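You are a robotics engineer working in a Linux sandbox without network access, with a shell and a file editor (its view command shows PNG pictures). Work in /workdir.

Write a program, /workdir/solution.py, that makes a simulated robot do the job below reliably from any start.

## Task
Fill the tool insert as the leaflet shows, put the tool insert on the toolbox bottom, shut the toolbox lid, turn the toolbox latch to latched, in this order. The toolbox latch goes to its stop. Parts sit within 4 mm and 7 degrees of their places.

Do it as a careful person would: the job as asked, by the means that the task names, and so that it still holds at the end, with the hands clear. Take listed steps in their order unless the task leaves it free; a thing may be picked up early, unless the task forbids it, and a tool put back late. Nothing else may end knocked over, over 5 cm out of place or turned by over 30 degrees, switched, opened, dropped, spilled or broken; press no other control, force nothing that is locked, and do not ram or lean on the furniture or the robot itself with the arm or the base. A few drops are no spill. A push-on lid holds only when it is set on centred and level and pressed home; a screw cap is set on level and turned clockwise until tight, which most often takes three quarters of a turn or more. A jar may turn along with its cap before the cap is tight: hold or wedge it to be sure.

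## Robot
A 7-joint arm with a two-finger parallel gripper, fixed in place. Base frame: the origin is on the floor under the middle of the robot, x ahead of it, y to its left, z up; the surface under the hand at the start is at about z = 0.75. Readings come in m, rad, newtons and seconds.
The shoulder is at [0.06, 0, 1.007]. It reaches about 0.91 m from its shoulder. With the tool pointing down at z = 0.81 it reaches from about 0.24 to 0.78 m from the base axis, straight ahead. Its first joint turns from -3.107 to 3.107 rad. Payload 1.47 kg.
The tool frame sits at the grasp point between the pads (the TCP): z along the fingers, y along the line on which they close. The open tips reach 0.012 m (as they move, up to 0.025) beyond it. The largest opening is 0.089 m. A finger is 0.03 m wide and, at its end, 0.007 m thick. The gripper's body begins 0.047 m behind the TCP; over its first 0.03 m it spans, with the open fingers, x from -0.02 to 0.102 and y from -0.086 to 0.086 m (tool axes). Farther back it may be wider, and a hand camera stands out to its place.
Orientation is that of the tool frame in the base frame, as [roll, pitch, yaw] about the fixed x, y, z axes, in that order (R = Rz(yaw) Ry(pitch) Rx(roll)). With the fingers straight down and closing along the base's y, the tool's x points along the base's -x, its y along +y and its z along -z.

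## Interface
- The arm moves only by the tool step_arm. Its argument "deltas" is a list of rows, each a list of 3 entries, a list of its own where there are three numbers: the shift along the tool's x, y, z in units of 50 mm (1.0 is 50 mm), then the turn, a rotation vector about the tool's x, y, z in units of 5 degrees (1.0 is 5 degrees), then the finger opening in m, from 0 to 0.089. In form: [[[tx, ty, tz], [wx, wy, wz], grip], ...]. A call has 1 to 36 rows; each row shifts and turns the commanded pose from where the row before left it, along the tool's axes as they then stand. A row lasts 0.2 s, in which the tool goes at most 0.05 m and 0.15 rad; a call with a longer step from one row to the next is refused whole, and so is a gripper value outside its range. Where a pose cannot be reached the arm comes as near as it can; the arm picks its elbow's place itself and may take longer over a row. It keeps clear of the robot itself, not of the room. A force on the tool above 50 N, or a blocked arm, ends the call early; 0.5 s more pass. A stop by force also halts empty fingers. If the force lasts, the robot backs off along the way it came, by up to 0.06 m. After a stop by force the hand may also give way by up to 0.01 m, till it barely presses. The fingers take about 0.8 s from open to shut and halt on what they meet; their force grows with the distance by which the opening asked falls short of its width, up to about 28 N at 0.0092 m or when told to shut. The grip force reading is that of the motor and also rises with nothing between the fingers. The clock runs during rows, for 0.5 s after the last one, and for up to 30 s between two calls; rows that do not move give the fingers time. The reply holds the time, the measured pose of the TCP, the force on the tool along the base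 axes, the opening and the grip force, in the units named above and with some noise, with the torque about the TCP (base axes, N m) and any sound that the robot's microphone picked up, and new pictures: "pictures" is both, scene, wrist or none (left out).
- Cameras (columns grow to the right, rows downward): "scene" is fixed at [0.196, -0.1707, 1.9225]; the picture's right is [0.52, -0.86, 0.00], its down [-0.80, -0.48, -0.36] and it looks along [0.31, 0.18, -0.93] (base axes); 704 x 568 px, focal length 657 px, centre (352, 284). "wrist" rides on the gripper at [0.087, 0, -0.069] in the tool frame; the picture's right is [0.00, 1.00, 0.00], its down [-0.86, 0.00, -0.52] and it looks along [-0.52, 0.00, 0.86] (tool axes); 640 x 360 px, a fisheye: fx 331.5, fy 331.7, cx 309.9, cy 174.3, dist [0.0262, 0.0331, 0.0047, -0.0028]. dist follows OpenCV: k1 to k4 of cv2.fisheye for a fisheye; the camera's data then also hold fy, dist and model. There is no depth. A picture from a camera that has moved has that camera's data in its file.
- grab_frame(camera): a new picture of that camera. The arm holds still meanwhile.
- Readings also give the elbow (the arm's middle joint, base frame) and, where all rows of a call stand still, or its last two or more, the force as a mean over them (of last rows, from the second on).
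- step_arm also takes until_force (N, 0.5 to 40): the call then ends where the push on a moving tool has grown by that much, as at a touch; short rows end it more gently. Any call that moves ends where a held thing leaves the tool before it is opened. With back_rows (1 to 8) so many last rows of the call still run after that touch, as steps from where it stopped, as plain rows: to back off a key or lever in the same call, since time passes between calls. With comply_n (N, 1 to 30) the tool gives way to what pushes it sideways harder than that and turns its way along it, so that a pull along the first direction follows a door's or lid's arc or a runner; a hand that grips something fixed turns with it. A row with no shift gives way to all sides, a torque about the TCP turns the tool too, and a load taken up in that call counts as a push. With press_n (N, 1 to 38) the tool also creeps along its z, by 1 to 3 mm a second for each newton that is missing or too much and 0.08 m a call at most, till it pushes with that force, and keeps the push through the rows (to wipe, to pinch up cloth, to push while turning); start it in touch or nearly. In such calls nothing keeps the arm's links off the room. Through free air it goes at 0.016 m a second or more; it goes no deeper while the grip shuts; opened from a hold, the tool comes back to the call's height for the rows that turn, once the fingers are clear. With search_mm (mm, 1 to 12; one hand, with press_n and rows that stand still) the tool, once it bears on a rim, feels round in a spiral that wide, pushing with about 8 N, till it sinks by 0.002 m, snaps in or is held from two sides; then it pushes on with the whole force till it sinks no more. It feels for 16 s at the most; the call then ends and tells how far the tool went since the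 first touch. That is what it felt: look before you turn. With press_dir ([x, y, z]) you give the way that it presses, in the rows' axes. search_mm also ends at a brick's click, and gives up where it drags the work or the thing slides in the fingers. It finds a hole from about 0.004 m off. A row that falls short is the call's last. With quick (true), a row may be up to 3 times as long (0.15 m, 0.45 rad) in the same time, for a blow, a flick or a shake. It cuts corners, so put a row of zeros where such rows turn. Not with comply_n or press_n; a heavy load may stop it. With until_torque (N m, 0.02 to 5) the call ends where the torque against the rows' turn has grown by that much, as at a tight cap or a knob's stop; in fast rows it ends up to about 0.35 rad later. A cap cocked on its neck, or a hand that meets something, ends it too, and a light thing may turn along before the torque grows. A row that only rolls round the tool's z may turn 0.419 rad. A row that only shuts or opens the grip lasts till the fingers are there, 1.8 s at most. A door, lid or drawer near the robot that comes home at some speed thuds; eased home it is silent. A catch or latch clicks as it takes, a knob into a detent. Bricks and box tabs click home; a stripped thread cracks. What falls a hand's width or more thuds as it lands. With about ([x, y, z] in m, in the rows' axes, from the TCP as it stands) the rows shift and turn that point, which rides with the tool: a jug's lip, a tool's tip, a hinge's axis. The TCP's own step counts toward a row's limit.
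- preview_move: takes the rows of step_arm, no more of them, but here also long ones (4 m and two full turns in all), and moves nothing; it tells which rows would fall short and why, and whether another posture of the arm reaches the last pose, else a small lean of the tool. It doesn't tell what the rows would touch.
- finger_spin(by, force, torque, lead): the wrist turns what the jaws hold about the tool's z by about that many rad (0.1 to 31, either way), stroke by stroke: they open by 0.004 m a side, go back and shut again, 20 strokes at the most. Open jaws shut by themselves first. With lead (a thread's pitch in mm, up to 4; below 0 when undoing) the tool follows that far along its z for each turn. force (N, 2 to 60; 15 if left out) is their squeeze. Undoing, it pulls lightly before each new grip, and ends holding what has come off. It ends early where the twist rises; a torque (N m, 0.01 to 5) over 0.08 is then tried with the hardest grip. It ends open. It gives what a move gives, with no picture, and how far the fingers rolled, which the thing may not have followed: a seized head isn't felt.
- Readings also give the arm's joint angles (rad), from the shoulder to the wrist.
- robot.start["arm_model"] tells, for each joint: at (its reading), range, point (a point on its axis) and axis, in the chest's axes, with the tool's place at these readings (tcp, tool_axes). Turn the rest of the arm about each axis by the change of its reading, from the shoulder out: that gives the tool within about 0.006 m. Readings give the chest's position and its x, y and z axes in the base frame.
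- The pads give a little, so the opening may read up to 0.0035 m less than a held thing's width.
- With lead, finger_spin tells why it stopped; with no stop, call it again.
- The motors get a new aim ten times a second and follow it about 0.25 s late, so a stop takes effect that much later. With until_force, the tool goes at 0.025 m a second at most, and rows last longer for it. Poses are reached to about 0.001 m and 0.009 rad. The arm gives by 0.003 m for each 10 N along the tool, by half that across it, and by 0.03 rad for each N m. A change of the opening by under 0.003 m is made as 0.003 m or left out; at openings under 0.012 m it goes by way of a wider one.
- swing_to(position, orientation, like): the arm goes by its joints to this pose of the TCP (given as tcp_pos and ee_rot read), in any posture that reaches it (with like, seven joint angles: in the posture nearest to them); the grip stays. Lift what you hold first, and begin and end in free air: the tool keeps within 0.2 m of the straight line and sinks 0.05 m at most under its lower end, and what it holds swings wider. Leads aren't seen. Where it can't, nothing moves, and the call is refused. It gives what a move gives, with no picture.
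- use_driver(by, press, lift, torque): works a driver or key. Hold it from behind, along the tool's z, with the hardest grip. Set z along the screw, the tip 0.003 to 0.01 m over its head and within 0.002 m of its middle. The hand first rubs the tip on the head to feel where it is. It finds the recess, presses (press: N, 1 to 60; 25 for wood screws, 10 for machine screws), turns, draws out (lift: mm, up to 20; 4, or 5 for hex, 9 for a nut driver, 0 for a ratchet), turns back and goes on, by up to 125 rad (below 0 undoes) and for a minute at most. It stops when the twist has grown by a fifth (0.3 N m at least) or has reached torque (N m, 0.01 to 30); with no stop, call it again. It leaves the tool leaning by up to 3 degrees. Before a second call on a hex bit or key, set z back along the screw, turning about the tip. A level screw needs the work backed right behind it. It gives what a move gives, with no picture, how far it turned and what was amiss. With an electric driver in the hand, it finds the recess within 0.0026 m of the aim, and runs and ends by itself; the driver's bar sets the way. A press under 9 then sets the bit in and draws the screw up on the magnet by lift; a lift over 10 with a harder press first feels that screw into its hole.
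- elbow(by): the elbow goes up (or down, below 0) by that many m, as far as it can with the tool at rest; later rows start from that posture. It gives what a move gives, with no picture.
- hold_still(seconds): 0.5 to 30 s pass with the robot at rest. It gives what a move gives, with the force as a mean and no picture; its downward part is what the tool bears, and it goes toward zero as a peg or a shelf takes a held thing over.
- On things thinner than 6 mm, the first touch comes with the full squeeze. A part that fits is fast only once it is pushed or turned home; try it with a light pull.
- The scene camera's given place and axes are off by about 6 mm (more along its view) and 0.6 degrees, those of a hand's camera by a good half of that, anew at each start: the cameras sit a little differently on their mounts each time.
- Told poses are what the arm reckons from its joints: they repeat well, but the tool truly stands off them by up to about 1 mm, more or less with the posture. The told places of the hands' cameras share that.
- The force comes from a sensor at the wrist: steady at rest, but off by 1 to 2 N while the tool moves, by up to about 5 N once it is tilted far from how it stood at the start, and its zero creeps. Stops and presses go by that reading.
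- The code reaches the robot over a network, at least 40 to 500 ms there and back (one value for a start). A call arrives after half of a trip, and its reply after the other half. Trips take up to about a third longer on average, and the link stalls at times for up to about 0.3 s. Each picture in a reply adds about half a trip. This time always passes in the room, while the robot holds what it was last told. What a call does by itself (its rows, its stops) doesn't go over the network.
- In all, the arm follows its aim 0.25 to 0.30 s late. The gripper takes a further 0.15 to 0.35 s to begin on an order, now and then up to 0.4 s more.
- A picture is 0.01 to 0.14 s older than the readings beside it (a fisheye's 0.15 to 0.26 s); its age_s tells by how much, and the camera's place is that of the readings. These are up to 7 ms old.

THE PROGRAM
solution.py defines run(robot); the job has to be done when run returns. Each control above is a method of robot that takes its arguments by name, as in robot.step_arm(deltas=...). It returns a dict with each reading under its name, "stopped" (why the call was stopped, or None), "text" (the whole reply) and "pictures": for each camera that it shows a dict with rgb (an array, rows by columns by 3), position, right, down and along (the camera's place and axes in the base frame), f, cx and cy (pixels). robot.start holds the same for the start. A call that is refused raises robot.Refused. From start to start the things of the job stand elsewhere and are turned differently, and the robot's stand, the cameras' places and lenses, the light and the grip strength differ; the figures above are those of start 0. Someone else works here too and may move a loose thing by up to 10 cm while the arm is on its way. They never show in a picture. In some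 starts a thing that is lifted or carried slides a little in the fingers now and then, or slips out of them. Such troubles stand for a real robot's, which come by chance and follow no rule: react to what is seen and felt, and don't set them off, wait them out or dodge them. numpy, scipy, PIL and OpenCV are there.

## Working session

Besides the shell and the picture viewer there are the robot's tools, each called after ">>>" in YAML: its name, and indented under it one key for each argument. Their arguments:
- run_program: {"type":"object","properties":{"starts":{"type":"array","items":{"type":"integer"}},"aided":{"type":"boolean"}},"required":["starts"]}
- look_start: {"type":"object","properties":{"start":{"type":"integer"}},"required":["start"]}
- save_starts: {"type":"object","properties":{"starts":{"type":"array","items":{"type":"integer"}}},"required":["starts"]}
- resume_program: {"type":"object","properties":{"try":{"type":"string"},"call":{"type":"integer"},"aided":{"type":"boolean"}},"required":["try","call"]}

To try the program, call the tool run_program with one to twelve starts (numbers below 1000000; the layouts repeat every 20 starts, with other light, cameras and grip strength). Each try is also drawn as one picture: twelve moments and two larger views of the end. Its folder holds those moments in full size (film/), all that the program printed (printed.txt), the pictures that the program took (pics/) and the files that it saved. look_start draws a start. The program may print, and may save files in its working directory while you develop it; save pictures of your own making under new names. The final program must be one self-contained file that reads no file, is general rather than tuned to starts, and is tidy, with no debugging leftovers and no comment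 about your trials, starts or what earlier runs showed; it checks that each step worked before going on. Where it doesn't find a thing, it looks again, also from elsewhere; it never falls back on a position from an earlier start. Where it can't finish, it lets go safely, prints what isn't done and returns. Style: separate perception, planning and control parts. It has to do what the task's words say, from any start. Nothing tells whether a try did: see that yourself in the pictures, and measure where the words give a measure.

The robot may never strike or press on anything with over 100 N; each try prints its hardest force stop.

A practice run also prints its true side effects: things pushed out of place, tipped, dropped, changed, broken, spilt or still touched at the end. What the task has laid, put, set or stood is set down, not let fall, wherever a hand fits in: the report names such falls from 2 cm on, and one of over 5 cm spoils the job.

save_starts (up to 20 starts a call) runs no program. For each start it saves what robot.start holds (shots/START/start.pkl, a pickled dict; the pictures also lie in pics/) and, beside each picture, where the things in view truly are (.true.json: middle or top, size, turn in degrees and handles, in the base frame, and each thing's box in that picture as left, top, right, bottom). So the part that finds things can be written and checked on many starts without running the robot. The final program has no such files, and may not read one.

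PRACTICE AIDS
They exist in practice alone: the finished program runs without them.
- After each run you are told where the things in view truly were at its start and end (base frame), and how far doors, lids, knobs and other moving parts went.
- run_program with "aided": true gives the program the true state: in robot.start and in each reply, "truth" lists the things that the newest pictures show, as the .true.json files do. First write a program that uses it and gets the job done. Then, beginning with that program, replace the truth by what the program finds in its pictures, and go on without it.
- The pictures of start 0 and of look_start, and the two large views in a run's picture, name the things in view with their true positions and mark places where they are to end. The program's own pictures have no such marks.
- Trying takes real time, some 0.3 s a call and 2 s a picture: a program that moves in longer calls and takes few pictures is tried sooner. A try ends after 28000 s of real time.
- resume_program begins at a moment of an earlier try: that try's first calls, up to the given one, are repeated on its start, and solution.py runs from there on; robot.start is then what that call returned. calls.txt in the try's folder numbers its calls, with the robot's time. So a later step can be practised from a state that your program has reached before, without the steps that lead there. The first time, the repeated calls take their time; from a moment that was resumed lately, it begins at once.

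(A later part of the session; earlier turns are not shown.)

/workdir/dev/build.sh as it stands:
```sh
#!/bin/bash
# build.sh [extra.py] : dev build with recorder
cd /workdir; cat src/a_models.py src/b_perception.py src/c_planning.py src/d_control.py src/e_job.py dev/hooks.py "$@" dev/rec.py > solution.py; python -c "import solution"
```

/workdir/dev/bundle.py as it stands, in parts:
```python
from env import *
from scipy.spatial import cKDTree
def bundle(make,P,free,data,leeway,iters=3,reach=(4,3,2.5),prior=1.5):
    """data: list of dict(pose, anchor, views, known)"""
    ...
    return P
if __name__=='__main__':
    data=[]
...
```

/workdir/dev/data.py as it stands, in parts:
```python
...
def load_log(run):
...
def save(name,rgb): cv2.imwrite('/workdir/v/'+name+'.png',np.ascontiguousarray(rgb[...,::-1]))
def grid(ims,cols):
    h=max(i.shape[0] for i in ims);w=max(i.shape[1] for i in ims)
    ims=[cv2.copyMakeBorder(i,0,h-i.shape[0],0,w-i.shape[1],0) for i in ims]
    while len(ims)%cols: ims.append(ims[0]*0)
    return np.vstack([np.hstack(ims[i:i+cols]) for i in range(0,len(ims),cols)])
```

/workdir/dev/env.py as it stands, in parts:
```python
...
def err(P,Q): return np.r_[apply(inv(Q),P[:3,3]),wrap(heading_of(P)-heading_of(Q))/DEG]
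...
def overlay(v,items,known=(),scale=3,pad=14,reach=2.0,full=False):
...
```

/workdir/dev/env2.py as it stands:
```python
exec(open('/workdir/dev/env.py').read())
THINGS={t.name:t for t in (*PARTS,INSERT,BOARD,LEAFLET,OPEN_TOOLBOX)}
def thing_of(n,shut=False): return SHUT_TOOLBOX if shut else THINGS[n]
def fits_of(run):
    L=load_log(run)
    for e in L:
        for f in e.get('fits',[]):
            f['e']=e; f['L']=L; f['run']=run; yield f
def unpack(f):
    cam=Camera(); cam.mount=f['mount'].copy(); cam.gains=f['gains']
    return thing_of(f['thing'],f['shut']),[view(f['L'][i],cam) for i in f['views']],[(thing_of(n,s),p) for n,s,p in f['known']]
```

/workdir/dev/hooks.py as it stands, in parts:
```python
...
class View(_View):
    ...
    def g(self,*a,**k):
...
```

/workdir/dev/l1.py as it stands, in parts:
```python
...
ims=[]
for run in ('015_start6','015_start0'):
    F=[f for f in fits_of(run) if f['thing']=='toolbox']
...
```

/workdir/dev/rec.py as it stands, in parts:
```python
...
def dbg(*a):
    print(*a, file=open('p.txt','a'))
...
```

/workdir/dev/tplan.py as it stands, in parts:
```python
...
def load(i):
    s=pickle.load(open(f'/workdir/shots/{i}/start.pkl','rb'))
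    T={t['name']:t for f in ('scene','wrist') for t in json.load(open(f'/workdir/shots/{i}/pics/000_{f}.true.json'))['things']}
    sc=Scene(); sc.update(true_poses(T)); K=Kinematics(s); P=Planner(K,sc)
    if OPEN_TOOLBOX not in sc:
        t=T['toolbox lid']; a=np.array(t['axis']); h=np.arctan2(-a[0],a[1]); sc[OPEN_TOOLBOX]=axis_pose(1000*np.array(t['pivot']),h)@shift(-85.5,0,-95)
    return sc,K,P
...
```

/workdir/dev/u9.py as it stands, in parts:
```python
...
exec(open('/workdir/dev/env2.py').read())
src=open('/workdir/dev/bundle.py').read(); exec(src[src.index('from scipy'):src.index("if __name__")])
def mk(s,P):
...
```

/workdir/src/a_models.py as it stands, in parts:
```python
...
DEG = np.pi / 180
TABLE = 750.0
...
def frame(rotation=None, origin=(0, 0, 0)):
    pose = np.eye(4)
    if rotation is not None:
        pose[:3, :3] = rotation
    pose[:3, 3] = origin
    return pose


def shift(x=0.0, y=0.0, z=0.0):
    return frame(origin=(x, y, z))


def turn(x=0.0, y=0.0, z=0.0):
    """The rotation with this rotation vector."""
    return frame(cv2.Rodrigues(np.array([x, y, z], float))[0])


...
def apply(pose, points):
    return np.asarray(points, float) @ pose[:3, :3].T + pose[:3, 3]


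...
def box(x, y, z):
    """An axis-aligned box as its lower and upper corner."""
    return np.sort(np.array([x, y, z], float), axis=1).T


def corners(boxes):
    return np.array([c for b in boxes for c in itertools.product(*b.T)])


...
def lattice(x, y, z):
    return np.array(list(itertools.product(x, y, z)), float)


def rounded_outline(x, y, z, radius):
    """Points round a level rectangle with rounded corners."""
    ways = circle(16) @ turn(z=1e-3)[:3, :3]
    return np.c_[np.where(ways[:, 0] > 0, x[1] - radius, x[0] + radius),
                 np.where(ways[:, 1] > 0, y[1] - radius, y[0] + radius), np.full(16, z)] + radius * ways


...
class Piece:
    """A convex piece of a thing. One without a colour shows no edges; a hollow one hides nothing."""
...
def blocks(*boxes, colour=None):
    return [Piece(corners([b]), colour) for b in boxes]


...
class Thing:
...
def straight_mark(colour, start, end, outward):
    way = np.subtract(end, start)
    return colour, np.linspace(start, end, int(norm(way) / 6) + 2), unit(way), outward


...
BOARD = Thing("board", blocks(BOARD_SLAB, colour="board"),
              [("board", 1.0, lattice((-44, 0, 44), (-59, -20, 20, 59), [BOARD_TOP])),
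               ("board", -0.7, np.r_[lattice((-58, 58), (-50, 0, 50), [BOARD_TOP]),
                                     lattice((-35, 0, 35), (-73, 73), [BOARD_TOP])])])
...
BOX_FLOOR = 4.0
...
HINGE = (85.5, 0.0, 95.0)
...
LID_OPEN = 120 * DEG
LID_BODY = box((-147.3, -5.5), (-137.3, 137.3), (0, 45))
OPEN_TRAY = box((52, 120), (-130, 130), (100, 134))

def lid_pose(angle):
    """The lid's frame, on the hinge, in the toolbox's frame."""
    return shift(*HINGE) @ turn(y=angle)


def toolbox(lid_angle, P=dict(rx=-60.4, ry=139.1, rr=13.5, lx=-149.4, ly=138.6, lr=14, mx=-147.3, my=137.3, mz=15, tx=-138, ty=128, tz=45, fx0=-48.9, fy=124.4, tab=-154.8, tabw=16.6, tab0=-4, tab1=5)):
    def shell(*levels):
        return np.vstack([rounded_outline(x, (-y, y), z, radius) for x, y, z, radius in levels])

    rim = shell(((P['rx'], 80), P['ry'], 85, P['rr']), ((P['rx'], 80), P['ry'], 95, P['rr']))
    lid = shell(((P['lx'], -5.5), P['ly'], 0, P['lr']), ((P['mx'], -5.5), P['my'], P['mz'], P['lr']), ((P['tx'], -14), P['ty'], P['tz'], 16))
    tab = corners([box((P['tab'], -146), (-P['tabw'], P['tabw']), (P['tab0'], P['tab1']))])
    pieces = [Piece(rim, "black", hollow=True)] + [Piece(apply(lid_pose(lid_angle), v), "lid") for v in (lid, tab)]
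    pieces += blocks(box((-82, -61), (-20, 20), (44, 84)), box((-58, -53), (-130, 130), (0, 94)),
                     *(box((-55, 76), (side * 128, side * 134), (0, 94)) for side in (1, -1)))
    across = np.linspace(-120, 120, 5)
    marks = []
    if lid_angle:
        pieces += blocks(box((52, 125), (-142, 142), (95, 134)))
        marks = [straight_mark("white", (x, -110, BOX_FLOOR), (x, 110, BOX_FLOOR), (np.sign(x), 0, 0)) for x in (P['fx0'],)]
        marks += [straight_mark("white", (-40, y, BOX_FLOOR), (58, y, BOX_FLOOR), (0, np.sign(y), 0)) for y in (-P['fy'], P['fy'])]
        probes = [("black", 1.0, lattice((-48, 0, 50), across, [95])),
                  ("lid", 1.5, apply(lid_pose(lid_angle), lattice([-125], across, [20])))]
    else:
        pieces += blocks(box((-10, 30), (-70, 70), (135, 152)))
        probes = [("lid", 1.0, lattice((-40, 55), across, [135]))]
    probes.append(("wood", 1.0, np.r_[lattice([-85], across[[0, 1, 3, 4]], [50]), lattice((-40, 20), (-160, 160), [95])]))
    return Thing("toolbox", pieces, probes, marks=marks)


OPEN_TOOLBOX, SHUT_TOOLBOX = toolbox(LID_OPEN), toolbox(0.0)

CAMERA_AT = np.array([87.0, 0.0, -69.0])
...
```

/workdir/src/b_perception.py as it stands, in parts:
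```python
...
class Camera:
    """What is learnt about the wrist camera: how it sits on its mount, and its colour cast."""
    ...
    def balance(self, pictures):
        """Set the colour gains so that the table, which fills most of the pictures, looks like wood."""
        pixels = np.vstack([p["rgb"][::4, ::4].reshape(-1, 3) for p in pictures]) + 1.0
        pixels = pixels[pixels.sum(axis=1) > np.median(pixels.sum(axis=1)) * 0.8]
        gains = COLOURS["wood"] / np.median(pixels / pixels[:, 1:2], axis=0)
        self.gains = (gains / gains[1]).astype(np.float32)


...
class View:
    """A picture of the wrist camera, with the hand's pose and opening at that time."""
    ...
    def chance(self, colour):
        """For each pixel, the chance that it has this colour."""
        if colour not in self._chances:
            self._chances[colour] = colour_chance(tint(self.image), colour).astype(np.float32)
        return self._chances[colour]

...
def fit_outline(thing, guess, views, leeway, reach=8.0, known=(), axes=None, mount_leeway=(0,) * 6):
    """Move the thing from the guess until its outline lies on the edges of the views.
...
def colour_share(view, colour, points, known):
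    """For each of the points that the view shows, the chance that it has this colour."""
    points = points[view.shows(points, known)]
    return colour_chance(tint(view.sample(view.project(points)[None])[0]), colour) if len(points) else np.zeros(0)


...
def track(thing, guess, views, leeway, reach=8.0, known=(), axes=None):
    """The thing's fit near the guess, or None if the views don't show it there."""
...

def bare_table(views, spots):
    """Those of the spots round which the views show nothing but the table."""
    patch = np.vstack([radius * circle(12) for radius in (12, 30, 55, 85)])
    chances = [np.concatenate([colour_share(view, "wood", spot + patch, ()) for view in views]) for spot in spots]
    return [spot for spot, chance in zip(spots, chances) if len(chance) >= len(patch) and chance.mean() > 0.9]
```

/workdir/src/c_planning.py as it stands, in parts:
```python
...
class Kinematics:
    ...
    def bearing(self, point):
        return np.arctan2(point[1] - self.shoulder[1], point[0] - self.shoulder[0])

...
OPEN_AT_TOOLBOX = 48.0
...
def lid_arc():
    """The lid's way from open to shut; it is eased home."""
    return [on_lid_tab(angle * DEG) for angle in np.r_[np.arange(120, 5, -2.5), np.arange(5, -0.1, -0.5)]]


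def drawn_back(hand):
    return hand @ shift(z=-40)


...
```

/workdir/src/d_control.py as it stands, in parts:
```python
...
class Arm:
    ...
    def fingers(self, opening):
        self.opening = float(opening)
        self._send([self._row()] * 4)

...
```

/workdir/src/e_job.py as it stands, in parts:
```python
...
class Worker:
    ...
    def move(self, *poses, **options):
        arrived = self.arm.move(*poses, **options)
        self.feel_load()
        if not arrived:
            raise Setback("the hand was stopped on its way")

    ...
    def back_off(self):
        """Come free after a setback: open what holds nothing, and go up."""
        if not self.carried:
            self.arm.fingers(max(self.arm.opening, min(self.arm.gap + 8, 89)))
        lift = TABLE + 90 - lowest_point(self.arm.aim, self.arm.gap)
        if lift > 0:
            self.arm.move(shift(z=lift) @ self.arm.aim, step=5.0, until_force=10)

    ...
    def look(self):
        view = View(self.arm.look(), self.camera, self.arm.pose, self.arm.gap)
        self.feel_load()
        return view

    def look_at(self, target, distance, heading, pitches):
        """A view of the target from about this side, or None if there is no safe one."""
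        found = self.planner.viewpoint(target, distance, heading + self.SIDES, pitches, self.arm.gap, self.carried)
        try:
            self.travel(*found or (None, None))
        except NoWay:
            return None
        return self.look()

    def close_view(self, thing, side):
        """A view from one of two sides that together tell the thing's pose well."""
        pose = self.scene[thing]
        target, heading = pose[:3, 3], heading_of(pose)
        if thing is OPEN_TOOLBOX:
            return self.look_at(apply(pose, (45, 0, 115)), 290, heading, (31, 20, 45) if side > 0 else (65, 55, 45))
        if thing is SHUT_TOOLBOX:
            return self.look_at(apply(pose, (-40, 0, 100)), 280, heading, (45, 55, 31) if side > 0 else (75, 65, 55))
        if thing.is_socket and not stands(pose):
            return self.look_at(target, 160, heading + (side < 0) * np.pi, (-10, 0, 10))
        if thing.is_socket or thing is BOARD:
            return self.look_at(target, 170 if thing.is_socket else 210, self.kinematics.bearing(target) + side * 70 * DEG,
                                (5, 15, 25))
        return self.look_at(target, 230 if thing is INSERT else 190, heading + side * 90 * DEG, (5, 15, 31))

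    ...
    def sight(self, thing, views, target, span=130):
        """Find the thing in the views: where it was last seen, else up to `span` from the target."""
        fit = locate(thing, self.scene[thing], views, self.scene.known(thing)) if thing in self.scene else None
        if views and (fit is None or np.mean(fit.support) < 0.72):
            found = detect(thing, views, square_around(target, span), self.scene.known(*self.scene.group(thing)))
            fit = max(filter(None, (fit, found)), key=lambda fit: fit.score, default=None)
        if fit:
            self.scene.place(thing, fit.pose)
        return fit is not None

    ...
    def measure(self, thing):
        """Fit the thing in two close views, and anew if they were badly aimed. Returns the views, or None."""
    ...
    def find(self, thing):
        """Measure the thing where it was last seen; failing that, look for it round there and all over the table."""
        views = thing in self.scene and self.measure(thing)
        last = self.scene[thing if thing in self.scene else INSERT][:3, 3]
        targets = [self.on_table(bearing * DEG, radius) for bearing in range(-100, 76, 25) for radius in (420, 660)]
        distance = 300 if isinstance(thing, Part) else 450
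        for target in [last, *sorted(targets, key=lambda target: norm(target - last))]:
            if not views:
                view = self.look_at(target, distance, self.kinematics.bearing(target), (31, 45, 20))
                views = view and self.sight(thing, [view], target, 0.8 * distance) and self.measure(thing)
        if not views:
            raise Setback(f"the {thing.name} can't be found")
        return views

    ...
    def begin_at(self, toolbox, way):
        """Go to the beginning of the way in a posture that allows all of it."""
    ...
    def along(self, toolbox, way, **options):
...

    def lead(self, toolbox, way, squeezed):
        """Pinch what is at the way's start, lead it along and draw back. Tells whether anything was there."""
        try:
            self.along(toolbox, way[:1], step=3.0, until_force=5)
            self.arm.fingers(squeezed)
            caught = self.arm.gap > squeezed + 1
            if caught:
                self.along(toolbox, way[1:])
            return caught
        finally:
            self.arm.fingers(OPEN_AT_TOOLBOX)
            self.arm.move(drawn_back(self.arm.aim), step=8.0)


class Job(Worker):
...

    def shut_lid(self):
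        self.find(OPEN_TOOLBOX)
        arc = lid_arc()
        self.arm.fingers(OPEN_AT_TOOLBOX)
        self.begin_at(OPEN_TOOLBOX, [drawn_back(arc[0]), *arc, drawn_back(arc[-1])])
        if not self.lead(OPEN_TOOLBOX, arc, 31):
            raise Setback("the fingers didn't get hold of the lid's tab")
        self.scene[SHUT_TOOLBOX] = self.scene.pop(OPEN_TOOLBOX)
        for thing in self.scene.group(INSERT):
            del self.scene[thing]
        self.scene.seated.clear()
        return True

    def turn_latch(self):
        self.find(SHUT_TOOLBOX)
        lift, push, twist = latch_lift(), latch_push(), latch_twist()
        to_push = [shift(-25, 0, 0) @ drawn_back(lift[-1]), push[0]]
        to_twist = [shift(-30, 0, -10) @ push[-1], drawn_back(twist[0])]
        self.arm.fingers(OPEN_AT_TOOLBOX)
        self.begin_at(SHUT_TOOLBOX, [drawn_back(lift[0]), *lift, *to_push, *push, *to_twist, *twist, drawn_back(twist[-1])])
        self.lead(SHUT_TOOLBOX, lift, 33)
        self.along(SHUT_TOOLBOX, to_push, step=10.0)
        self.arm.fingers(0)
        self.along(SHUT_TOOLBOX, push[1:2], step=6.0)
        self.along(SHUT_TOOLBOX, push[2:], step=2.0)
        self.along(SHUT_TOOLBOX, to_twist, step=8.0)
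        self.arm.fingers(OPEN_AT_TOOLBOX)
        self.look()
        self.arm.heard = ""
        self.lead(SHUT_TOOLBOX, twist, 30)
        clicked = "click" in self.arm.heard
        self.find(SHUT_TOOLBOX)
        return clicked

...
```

View /workdir/v/a.png

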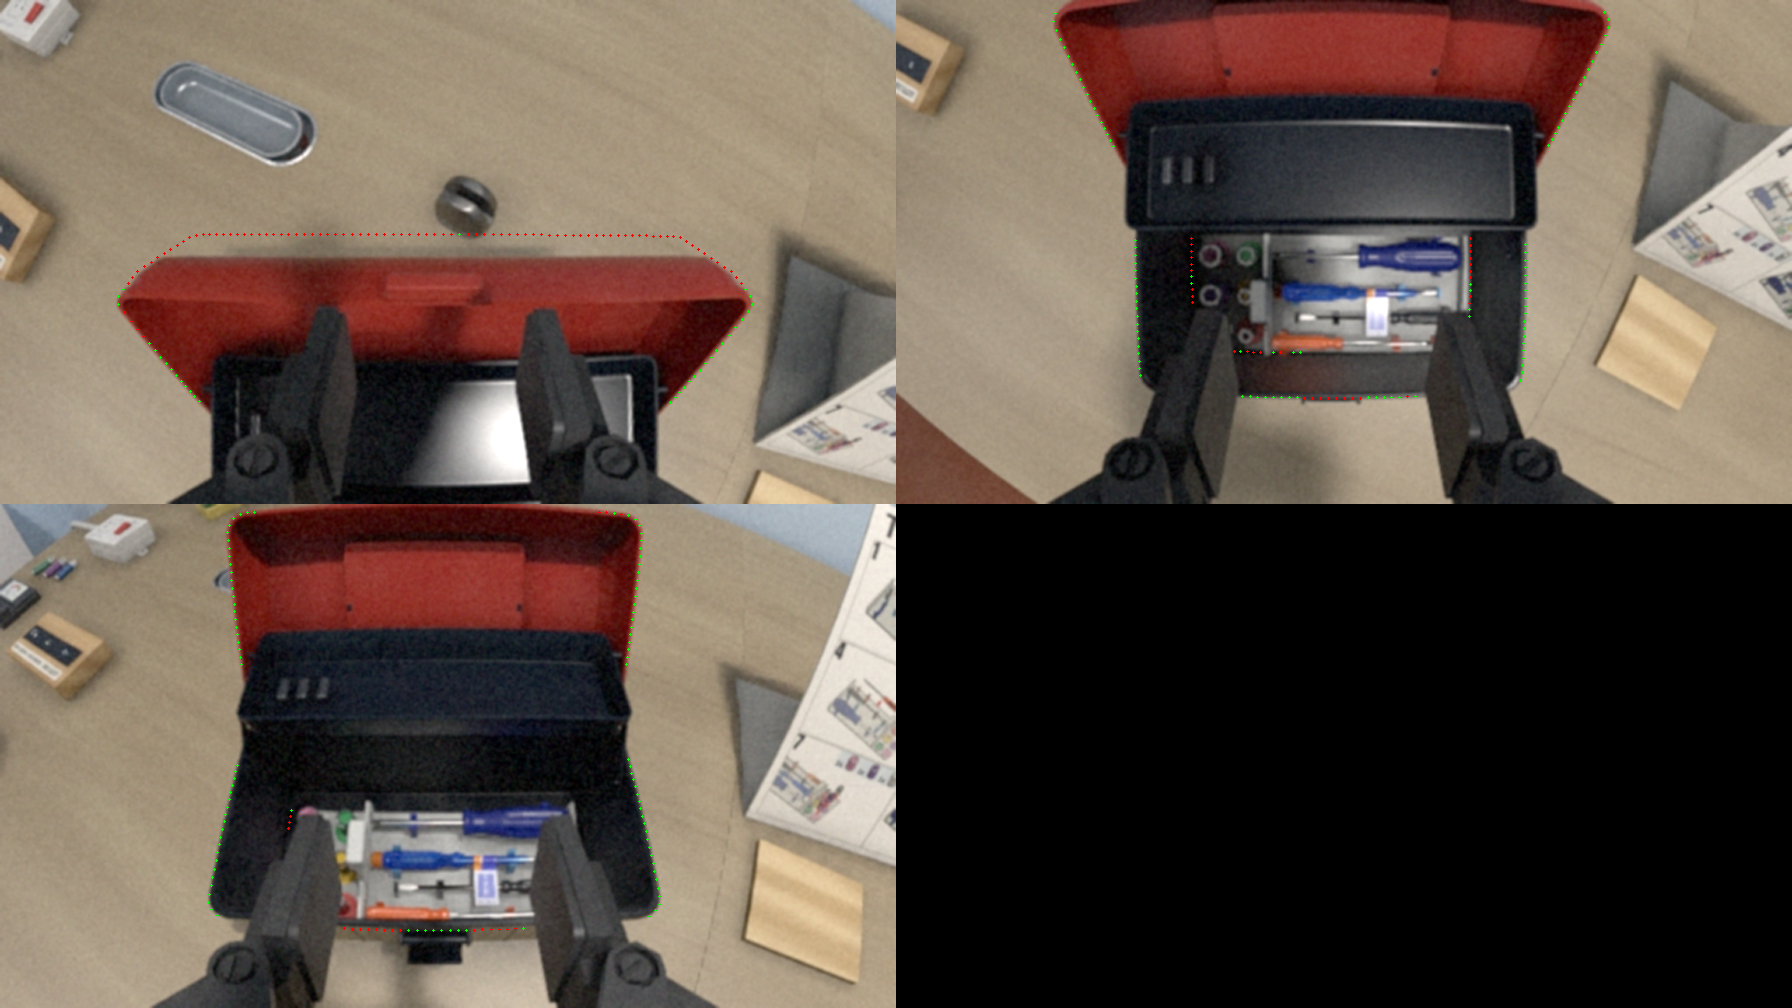

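```bash
cd /workdir; cat > dev/l2.py <<'EOF'
exec(open('/workdir/dev/env2.py').read())
ims=[]
for r in range(4,12):
    run='%03d_start9'%r
    try: L=load_log(run)
    except Exception as e: print(run,e); continue
    o=[(e['i'],round(e['truth']['toolbox lid']['now']),round(e['truth']['toolbox latch']['now'])) for e in L if 'file' in e and 'toolbox lid' in e['truth'] and 'toolbox latch' in e['truth']]
    print(run,[x for x in o if x[1]<119])
EOF
python dev/l2.py; ls runs/011_start9 runs/011_start9/film | head -30
```

```text
004_start9 'r'
005_start9 'r'
006_start9 'r'
007_start9 'r'
008_start9 'r'
009_start9 'r'
010_start9 'r'
011_start9 'r'
runs/011_start9:
calls.txt
film
film.png
log.pkl
p.txt
pics
printed.txt
solution.py

runs/011_start9/film:
00_51s.png
01_64s.png
02_71s.png
03_79s.png
04_85s.png
05_89s.png
06_91s.png
07_94s.png
08_98s.png
09_102s.png
10_107s.png
11_110s.png
```

```bash
cd /workdir; python - <<'EOF'
import pickle,glob
for r in range(4,12):
    d='runs/%03d_start9'%r
    L=pickle.load(open(d+'/log.pkl','rb'))
    print(d,len(L),list(L[-1].keys()) if r==4 else '',[f.split('/')[-1][:-10] for f in sorted(glob.glob(d+'/pics/*wrist.png'))])
EOF
cat runs/011_start9/pics/$(ls runs/011_start9/pics | grep wrist.json | tail -1) | head -c 900; ls runs/011_start9/pics | tail -8
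```

```text
runs/004_start9 26 ['stopped', 'text', 't', 'tcp_pos', 'ee_rot', 'wrist_force', 'mean force', 'moment', 'finger_gap', 'grasp_force', 'joint angles', 'elbow', "joints allow a turn about the tool's z of", 'chest position', 'chest axes', 'truth', 'pictures'] ['000', '002', '003', '005', '006', '007', '010', '011', '013', '014', '018', '020', '021']
runs/005_start9 9  ['000']
runs/006_start9 10  ['000', '004', '005', '009', '011']
runs/007_start9 27  ['000', '004', '005', '006', '007', '008', '009', '010', '011', '012', '013', '014', '015', '016', '017', '018', '020', '025', '030']
runs/008_start9 22  ['000', '018', '020', '023', '024']
runs/009_start9 20  ['025', '028', '031', '037', '038', '039', '040']
runs/010_start9 20  ['032', '038', '040', '042', '044', '048', '049', '050', '051', '052']
runs/011_start9 20  ['045', '049', '050', '051', '052', '053', '054', '055', '056', '057', '058', '059', '060', '061', '062', '063', '064']
{"position": [0.4769, 0.3127, 0.9547], "right": [-0.473, -0.8811, -0.003], "down": [-0.6866, 0.3708, -0.6253], "along": [0.5521, -0.2937, -0.7803], "f": 331.5, "cx": 309.9, "cy": 174.3, "fy": 331.7, "dist": [0.0262, 0.0331, 0.0047, -0.0028], "model": "fisheye", "age_s": 0.228}063_scene.json
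063_scene.png
063_wrist.json
063_wrist.png
064_scene.json
064_scene.png
064_wrist.json
064_wrist.png
```

```bash
cd /workdir; cat > dev/l2.py <<'EOF'
exec(open('/workdir/dev/env2.py').read())
import json
ims=[]
for f in ('007_start9/pics/020','007_start9/pics/025','007_start9/pics/030','008_start9/pics/023','009_start9/pics/040','011_start9/pics/064'):
    ims.append(gam(cv2.imread('runs/'+f+'_wrist.png')[...,::-1]))
save('a',grid(ims,3))
EOF
python dev/l2.py
```

```text
(no output)
```

View /workdir/v/a.png

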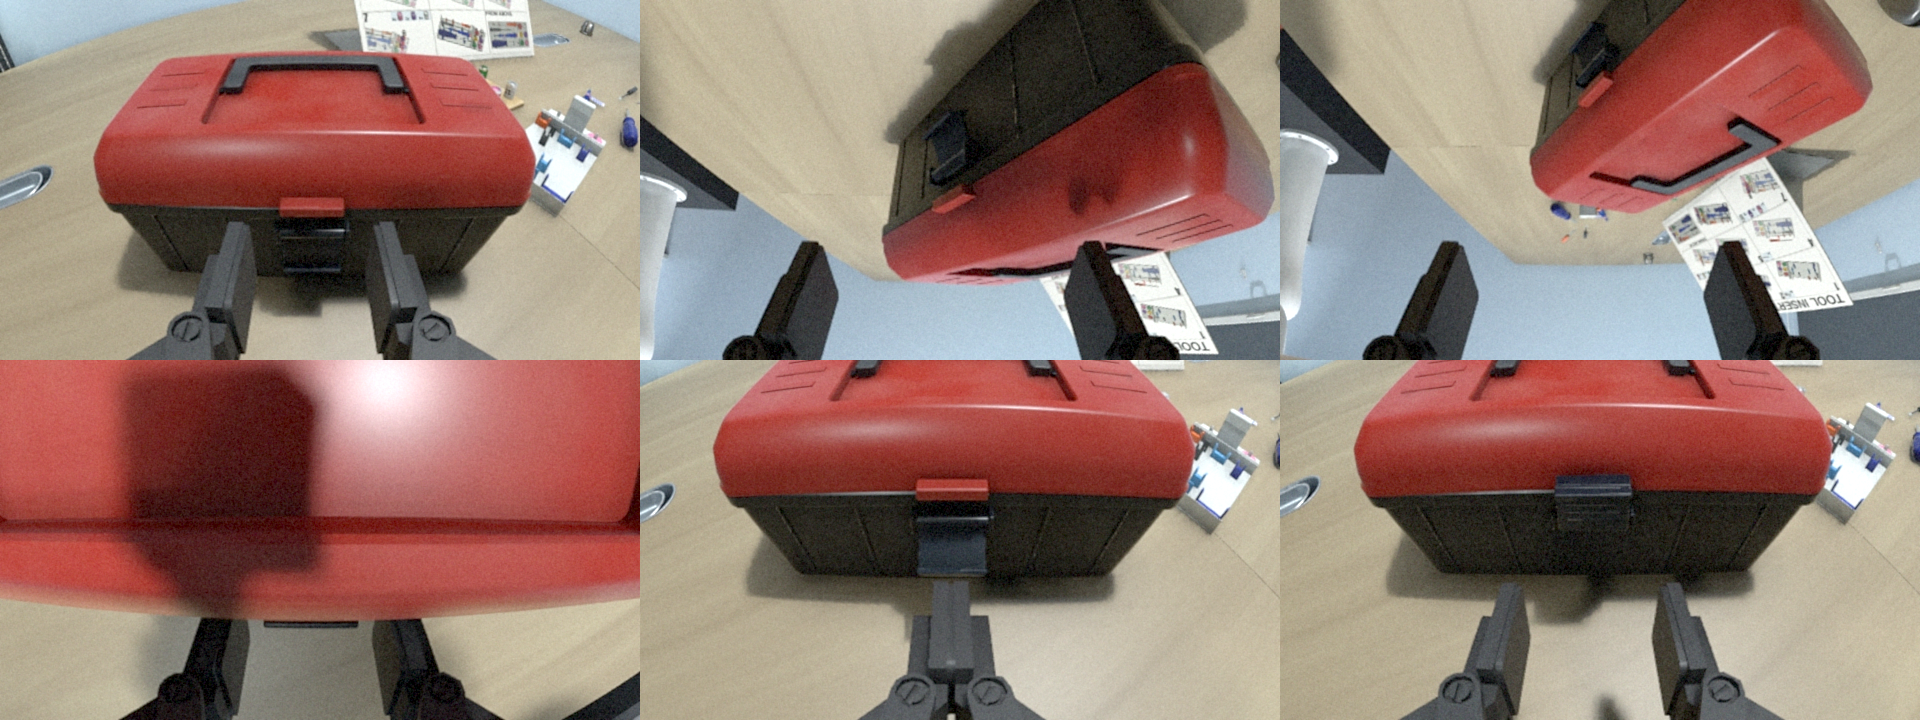

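```bash
cd /workdir; python - <<'EOF'
p='src/a_models.py'; s=open(p).read()
old=s[s.index("def toolbox("):s.index("OPEN_TOOLBOX, SHUT_TOOLBOX =")]
new='''def toolbox(lid_angle, P=dict(rx=-60.4, ry=139.1, rr=13.5, lx=-149.4, ly=138.6, lr=14, mx=-147.3, my=137.3, mz=25, tx=-128, ty=120, tz=43, tb=-22, tr=12, bx=-52, by=128, ux=-57, uy=135, br=12, rz=88, tab=-154.8, tabw=16.6, tab0=-4, tab1=5)):
    def shell(*levels):
        return np.vstack([rounded_outline(x, (-y, y), z, radius) for x, y, z, radius in levels])

    rim = shell(((P['rx'], 80), P['ry'], P['rz'], P['rr']), ((P['rx'], 80), P['ry'], 95, P['rr']))
    tub = shell(((P['bx'], 72), P['by'], 0, P['br']), ((P['ux'], 77), P['uy'], P['rz'], P['br']))
    lid = shell(((P['lx'], -5.5), P['ly'], 0, P['lr']), ((P['mx'], -5.5), P['my'], P['mz'], P['lr']), ((P['tx'], P['tb']), P['ty'], P['tz'], P['tr']))
    tab = corners([box((P['tab'], -146), (-P['tabw'], P['tabw']), (P['tab0'], P['tab1']))])
    is_open, across = lid_angle > 0, np.linspace(-120, 120, 5)
    pieces = [Piece(rim, "black", is_open), Piece(tub, "black", is_open), Piece(apply(lid_pose(lid_angle), lid), "lid")]
    pieces += blocks(box((-82, -57), (-20, 20), (44, 84 if is_open else 104)))
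    probes = [("wood", 1.0, np.r_[lattice([-85], across[[0, 1, 3, 4]], [50]), lattice((-40, 20), (-160, 160), [95])])]
    if not is_open:
        pieces += blocks(box((-10, 30), (-70, 70), (135, 152)))
        return Thing("toolbox", pieces, probes + [("lid", 1.0, lattice((-40, 55), across, [135]))])
    pieces += [Piece(apply(lid_pose(lid_angle), tab), "lid")]
    pieces += blocks(box((52, 125), (-142, 142), (95, 134)), box((-57, -52), (-130, 130), (0, 94)),
                     *(box((-55, 76), (side * 128, side * 134), (0, 94)) for side in (1, -1)))
    probes += [("black", 1.0, lattice((-48, 0, 50), across, [95])),
               ("lid", 1.5, apply(lid_pose(lid_angle), lattice([-125], across, [20])))]
    marks = [straight_mark("white", (-48.9, -110, BOX_FLOOR), (-48.9, 110, BOX_FLOOR), (-1, 0, 0))]
    marks += [straight_mark("white", (-40, y, BOX_FLOOR), (58, y, BOX_FLOOR), (0, np.sign(y), 0)) for y in (-124.4, 124.4)]
    return Thing("toolbox", pieces, probes, marks=marks)


'''
s=s.replace(old,new)
open(p,'w').write(s)
EOF
cat > dev/l3.py <<'EOF'
import sys; sys.path.insert(0,'/workdir/dev')
exec(open('/workdir/dev/env2.py').read())
exec(open('/workdir/dev/bundle.py').read().split("if __name__")[0].replace('from env import *',''))
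import json
def oldview(run,n):
    L=pickle.load(open('runs/%s/log.pkl'%run,'rb')); p=json.load(open('runs/%s/pics/%s_wrist.json'%(run,n))); p['rgb']=cv2.imread('runs/%s/pics/%s_wrist.png'%(run,n))[...,::-1].copy()
    c=[e for e in L if 'tcp_pos' in e]
    def H(e): return frame(Rotation.from_euler('xyz',e['ee_rot']).as_matrix(),1000*np.array(e['tcp_pos']))
    d=[norm(apply(H(e),CAMERA_AT)-1000*np.array(p['position'])) for e in c]; k=int(np.argmin(np.array(d)-1e-3*np.arange(len(d)))); e=c[k]
    lid=[t for x in c[:k+1] for t in x.get('truth',[]) if t['name']=='toolbox lid'][-1]
    hd=np.arctan2(lid['axis'][1],lid['axis'][0])-np.pi/2
    pose=shift(*(1000*np.array(lid['pivot'])))@turn(z=hd)@shift(*-np.array(HINGE))
    cam=Camera(); cam.gains=G9
    return View(p,cam,H(e),1000*e['finger_gap']),pose
cam=Camera(); cam.balance([dict(rgb=cv2.imread('runs/004_start9/pics/00%d_wrist.png'%i)[...,::-1]) for i in (0,2,3)]); G9=cam.gains
data=[]
for run,n in (('007_start9','020'),('007_start9','025'),('007_start9','030'),('009_start9','040'),('011_start9','064')):
    v,pose=oldview(run,n); f=fit_outline(SHUT_TOOLBOX,pose,[v],(5,5,3,.01,.01,.03),10); print(f.support,err(f.pose,pose))
    data.append(dict(anchor=pose,pose=f.pose,views=[v]))
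P=toolbox.__defaults__[0]
P=bundle(lambda P:toolbox(0,P),P,'mx my mz tx ty tz tb tr bx by ux uy br rz'.split(),data,(3,3,2,.008,.008,.012),6,reach=(8,6,5,4,3,2.5),prior=4)
th=toolbox(0,P)
for d in data: print(err(d['pose'],d['anchor']))
F=[f for f in fits_of('015_start6') if f['thing']=='toolbox']; _,V,K=unpack(F[-1])
save('a',grid([overlay(d['views'][0],[(th,d['pose'])],scale=1.3,full=True) for d in data]+[overlay(V[0],[(toolbox(LID_OPEN,P),F[-2]['pose'])],scale=1.3,full=True)],2))
EOF
python dev/l3.py
```

```text
[np.float64(0.6683937823834197)] [-0.64 -3.61 -4.54  0.17]
[np.float64(0.542713567839196)] [ 3.93 -5.35 -1.73 -0.13]
[np.float64(0.7962962962962963)] [ 4.58 -4.09 -2.32 -0.34]
[np.float64(0.5714285714285714)] [ 0.66 -2.29 -5.83  0.14]
[np.float64(0.5736040609137056)] [-0.35 -1.43 -5.83 -0.13]
0 support 0.65 {'mx': -143.37, 'my': 133.52, 'mz': 24.3, 'tx': -128.53, 'ty': 119.68, 'tz': 39.17, 'tb': -22.56, 'tr': 11.67, 'bx': -52.88, 'by': 126.86, 'ux': -57.58, 'uy': 134.81, 'br': 12.28, 'rz': 87.61}
1 support 0.57 {'mx': -142.12, 'my': 132.85, 'mz': 24.53, 'tx': -129.08, 'ty': 120.41, 'tz': 38.46, 'tb': -22.87, 'tr': 11.27, 'bx': -52.73, 'by': 126.45, 'ux': -57.58, 'uy': 134.76, 'br': 11.95, 'rz': 87.76}
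2 support 0.59 {'mx': -141.87, 'my': 132.9, 'mz': 24.56, 'tx': -129.6, 'ty': 120.69, 'tz': 38.29, 'tb': -22.95, 'tr': 10.92, 'bx': -52.75, 'by': 126.17, 'ux': -57.63, 'uy': 134.31, 'br': 11.57, 'rz': 87.89}
3 support 0.59 {'mx': -141.77, 'my': 132.85, 'mz': 24.6, 'tx': -130.02, 'ty': 120.83, 'tz': 38.15, 'tb': -22.86, 'tr': 10.63, 'bx': -52.45, 'by': 126.42, 'ux': -57.62, 'uy': 134.29, 'br': 11.37, 'rz': 88.37}
4 support 0.59 {'mx': -141.78, 'my': 132.7, 'mz': 24.64, 'tx': -130.3, 'ty': 120.69, 'tz': 38.22, 'tb': -22.58, 'tr': 10.42, 'bx': -51.94, 'by': 126.91, 'ux': -57.58, 'uy': 134.27, 'br': 11.23, 'rz': 88.82}
5 support 0.59 {'mx': -141.83, 'my': 132.67, 'mz': 24.57, 'tx': -130.47, 'ty': 120.54, 'tz': 38.23, 'tb': -22.2, 'tr': 10.27, 'bx': -51.65, 'by': 126.9, 'ux': -57.54, 'uy': 133.96, 'br': 10.79, 'rz': 88.74}
[-1.61 -3.11 -0.45  0.15]
[ 2.11 -2.69  1.58  0.01]
[ 3.33 -1.88  1.81 -0.14]
[-0.63 -2.08 -1.31  0.2 ]
[-1.15 -1.07 -1.38  0.04]
```

View /workdir/v/a.png

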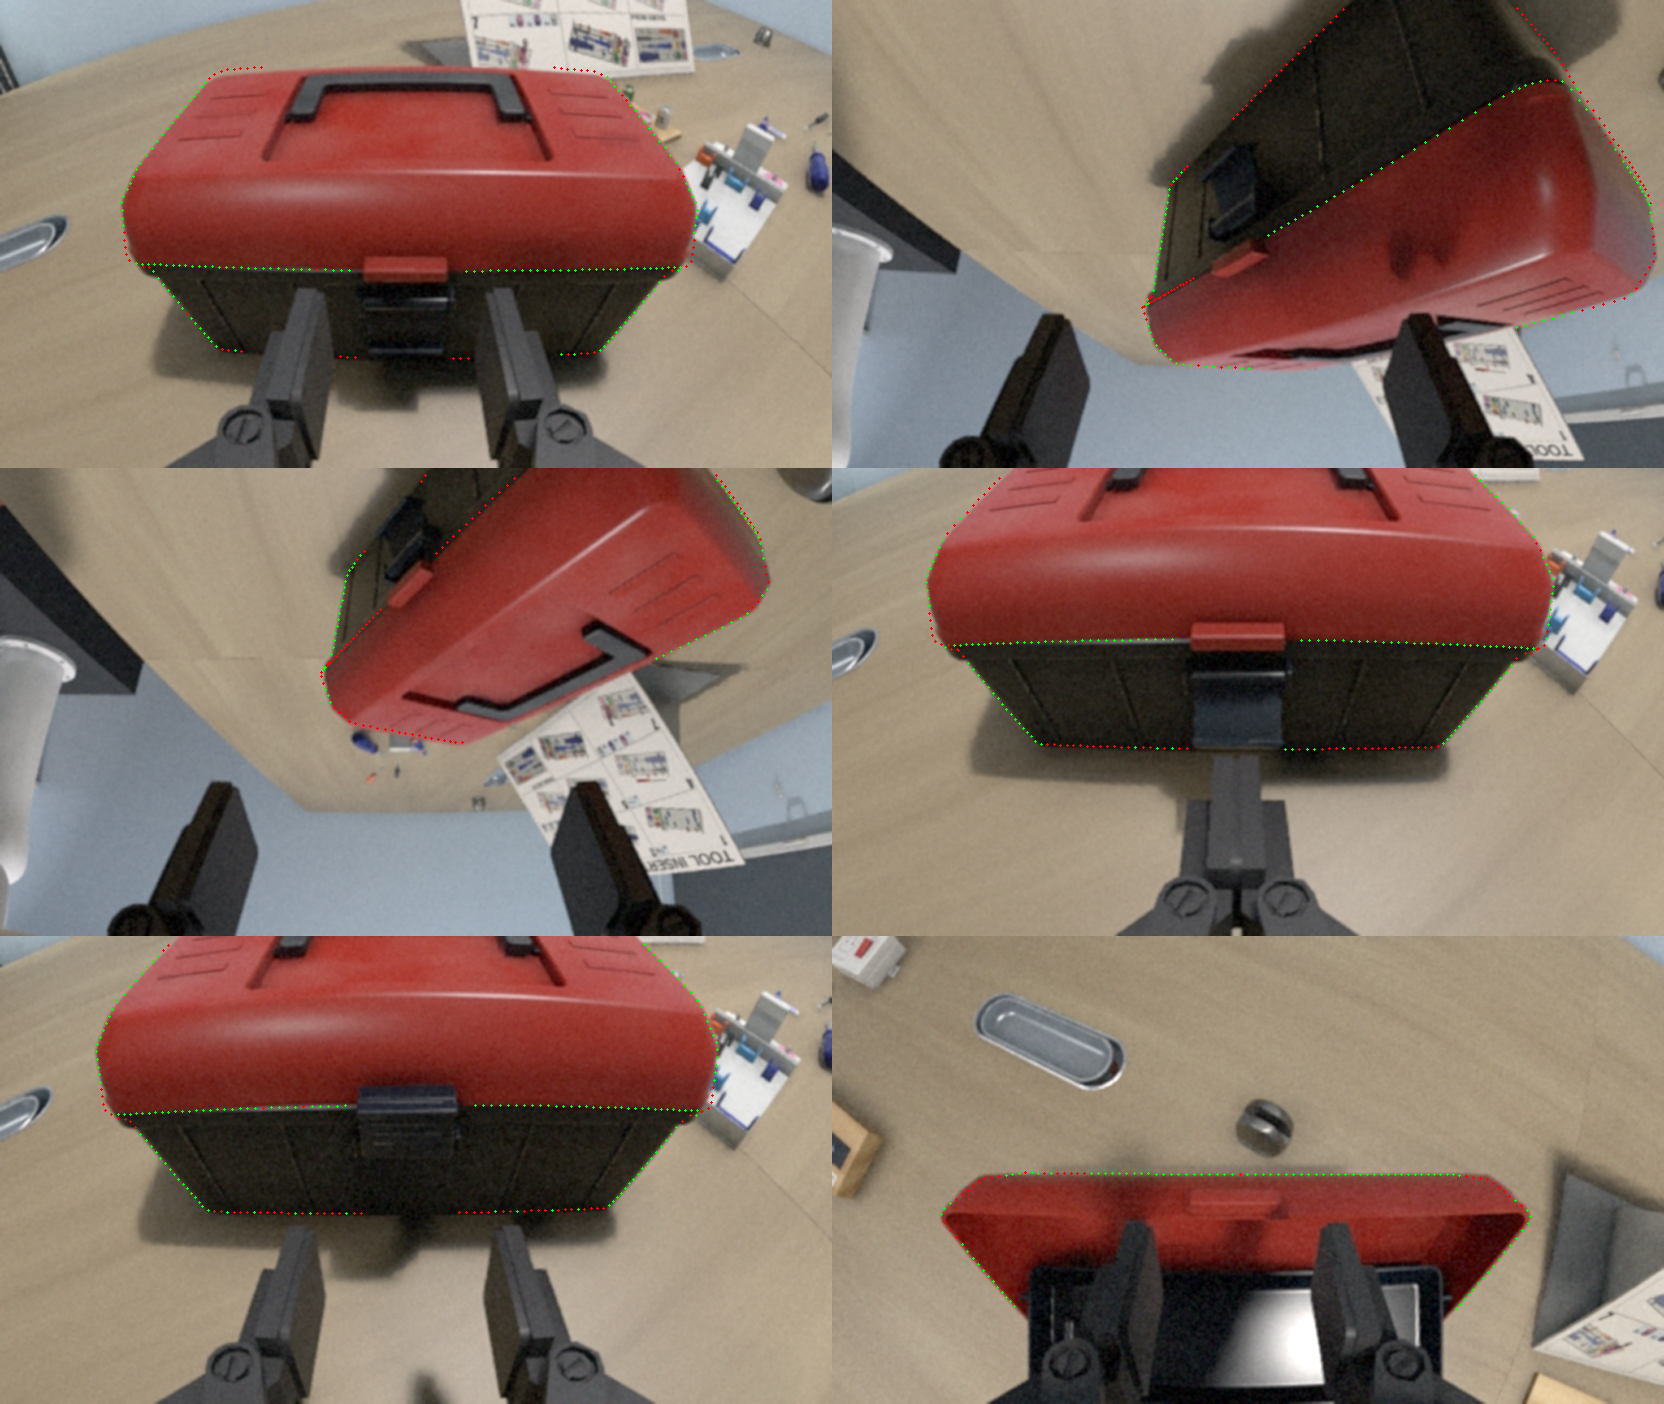

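```bash
cd /workdir; python - <<'EOF'
p='src/a_models.py'; s=open(p).read()
old=s[s.index("def toolbox("):s.index("    pieces += blocks(box((-82, -57)")]
new='''def toolbox(lid_angle, P=dict(rx=-60.4, ry=139.1, rr=13.5, lx=-149.4, ly=138.6, lr=14, lz=3, kx=-147.3, ky=136.8, mx=-141.8, my=132.7, mz=24.6, tx=-130.5, ty=120.5, tz=38.2, tb=-22.2, tr=10.3, bx=-51.7, by=126.9, ux=-57.5, uy=134, br=11, rz=88.7, tab=-154.8, tabw=16.6, tab0=-4, tab1=5)):
    def shell(*levels):
        return np.vstack([rounded_outline(x, (-y, y), z, radius) for x, y, z, radius in levels])

    rim = shell(((P['rx'], 80), P['ry'], P['rz'], P['rr']), ((P['rx'], 80), P['ry'], 95, P['rr']))
    tub = shell(((P['bx'], 72), P['by'], 0, P['br']), ((P['ux'], 77), P['uy'], P['rz'], P['br']))
    lip = shell(((P['lx'], -5.5), P['ly'], 0, P['lr']), ((P['lx'], -5.5), P['ly'], P['lz'], P['lr']))
    lid = shell(((P['kx'], -7), P['ky'], P['lz'], P['lr']), ((P['mx'], -11), P['my'], P['mz'], P['lr']), ((P['tx'], P['tb']), P['ty'], P['tz'], P['tr']))
    tab = corners([box((P['tab'], -146), (-P['tabw'], P['tabw']), (P['tab0'], P['tab1']))])
    is_open, across = lid_angle > 0, np.linspace(-120, 120, 5)
    pieces = [Piece(rim, "black", is_open)] + [Piece(apply(lid_pose(lid_angle), v), "lid") for v in (lip, lid)]
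'''
s=s.replace(old,new)
s=s.replace('''        pieces += blocks(box((-10, 30), (-70, 70), (135, 152)))
        return Thing("toolbox", pieces, probes + [("lid", 1.0, lattice((-40, 55), across, [135]))])''','''        pieces += [Piece(tub, "black"), *blocks(box((-56, 76), (-130, 130), (0, 3)))]
        return Thing("toolbox", pieces, probes + [("lid", 1.0, lattice((-40, 55), across, [133]))])''')
s=s.replace('''OPEN_TRAY = box(''','''SHUT_TAB = lattice((-67.5, -66), (-10, -5, 0, 5, 10), [100])
OPEN_TRAY = box(''')
open(p,'w').write(s)

p='src/b_perception.py'; s=open(p).read()
s=s.replace('''def bare_table(''','''def tab_is_covered(pose, views):
    """Whether the black latch hides the red tab of the toolbox at this pose."""
    chances = [colour_share(view, "lid", apply(pose, SHUT_TAB), ()) for view in views]
    return max((chance.mean() for chance in chances if len(chance)), default=1.0) < 0.25


def bare_table(''')
open(p,'w').write(s)

p='src/e_job.py'; s=open(p).read()
old=s[s.index("    def shut_lid("):s.index("    def turn_latch(")]
new='''    def lid_is_shut(self):
        """Measure the toolbox as a shut one; if it doesn't look so, note it as open again."""
        self.scene[SHUT_TOOLBOX] = self.scene.pop(OPEN_TOOLBOX)
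        if not self.measure(SHUT_TOOLBOX):
            self.scene[OPEN_TOOLBOX] = self.scene.pop(SHUT_TOOLBOX)
        return SHUT_TOOLBOX in self.scene

    def shut_lid(self):
        self.find(OPEN_TOOLBOX)
        arc = lid_arc()
        self.arm.fingers(OPEN_AT_TOOLBOX)
        self.begin_at(OPEN_TOOLBOX, [drawn_back(arc[0]), *arc, drawn_back(arc[-1])])
        try:
            self.lead(OPEN_TOOLBOX, arc, 31)
        except Setback as setback:
            print("Setback:", setback)
        self.arm.heard = ""
        return self.lid_is_shut()

'''
s=s.replace(old,new)
s=s.replace('''        self.look()
        self.arm.heard = ""
        self.lead(SHUT_TOOLBOX, twist, 30)
        clicked = "click" in self.arm.heard
        self.find(SHUT_TOOLBOX)
        return clicked
''','''        self.look()
        self.lead(SHUT_TOOLBOX, twist, 30)
        views = self.find(SHUT_TOOLBOX)
        return "click" in self.arm.heard and tab_is_covered(self.scene[SHUT_TOOLBOX], views)
''')
s=s.replace('''        self.find(SHUT_TOOLBOX)
        lift, push''','''        lift, push''')
s=s.replace('''        """Pinch what is at the way's start, lead it along and draw back. Tells whether anything was there."""''','''        """Pinch what is at the way's start, lead it along if it is there, and draw back."""''')
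s=s.replace('''            caught = self.arm.gap > squeezed + 1
            if caught:
                self.along(toolbox, way[1:])
            return caught
''','''            if self.arm.gap > squeezed + 1:
                self.along(toolbox, way[1:])
''')
s=s.replace('''        lift = TABLE + 90 - lowest''','''        if self.arm.aim[2, 2] > -np.cos(45 * DEG):
            self.arm.move(drawn_back(self.arm.aim), step=5.0, until_force=10)
        lift = TABLE + 90 - lowest''')
s=s.replace('''        if thing.is_socket or thing is BOARD:
            return self.look_at(target, 170 if thing.is_socket else 210, self.kinematics.bearing(target) + side * 70 * DEG,
                                (5, 15, 25))
''','''        if thing.is_socket or thing is BOARD:
            distance, pitches = (170, (5, 15, 25)) if thing.is_socket else (210, (-5, 5, 15))
            return self.look_at(target, distance, self.kinematics.bearing(target) + side * 70 * DEG, pitches)
''')
s=s.replace("(fit is None or np.mean(fit.support) < 0.72)","(fit is None or np.mean(fit.support) < 0.72 or fit.colour < 0.2)")
s=s.replace("(31, 45, 20))\n                views = view and","(15, 31, 45))\n                views = view and")
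open(p,'w').write(s)
p='dev/hooks.py'; s=open(p).read()
s+='''_tab=tab_is_covered
def tab_is_covered(pose,views):
    dbg('  tab',[colour_share(view,"lid",apply(pose,SHUT_TAB),()).mean().round(2) for view in views]); return _tab(pose,views)
'''
open(p,'w').write(s)
EOF
dev/build.sh; python - <<'EOF'
exec(open('/workdir/dev/env2.py').read())
F=[f for f in fits_of('015_start6') if f['thing']=='toolbox']
for f in F:
    th,V,K=unpack(f); g=track(th,f['guess'],V,f['leeway'],6,K); print(f['e']['i'],np.round(f['support'],2),g and (np.round(g.support,2),err(g.pose,f['pose'])))
EOF
```

```text
Traceback (most recent call last):
  File "<stdin>", line 4, in <module>
KeyError: 'support'
```

```bash
cd /workdir; python - <<'EOF'
exec(open('/workdir/dev/env2.py').read())
F=[f for f in fits_of('015_start6') if f['thing']=='toolbox']
for f in F:
    th,V,K=unpack(f); g=track(th,f['guess'],V,f['leeway'],6,K); print(f['e']['i'],g and (np.round(g.support,2),err(g.pose,f['guess'])))
EOF
```

```text
342 None
344 (array([0.87, 0.98]), array([-0.05,  0.02, -0.  ,  0.04]))
360 (array([0.88]), array([-0.7 , -0.68,  0.  , -0.22]))
362 (array([0.81]), array([-0.19,  0.07,  0.  ,  0.03]))
372 (array([0.89]), array([-1.02, -0.26,  0.  ,  0.05]))
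374 (array([0.83]), array([-0.02,  1.16,  0.  ,  0.19]))
376 (array([0.83, 0.87]), array([-0.04, -0.18, -0.  ,  0.03]))
380 (array([0.85]), array([ 0.09, -0.72, -0.  ,  0.29]))
383 (array([0.72]), array([-0.15,  0.13,  0.  , -0.07]))
385 (array([0.72, 0.95]), array([ 0.35, -0.12, -0.  ,  0.04]))
389 (array([0.86]), array([-0.3 , -0.76, -0.  ,  0.31]))
```

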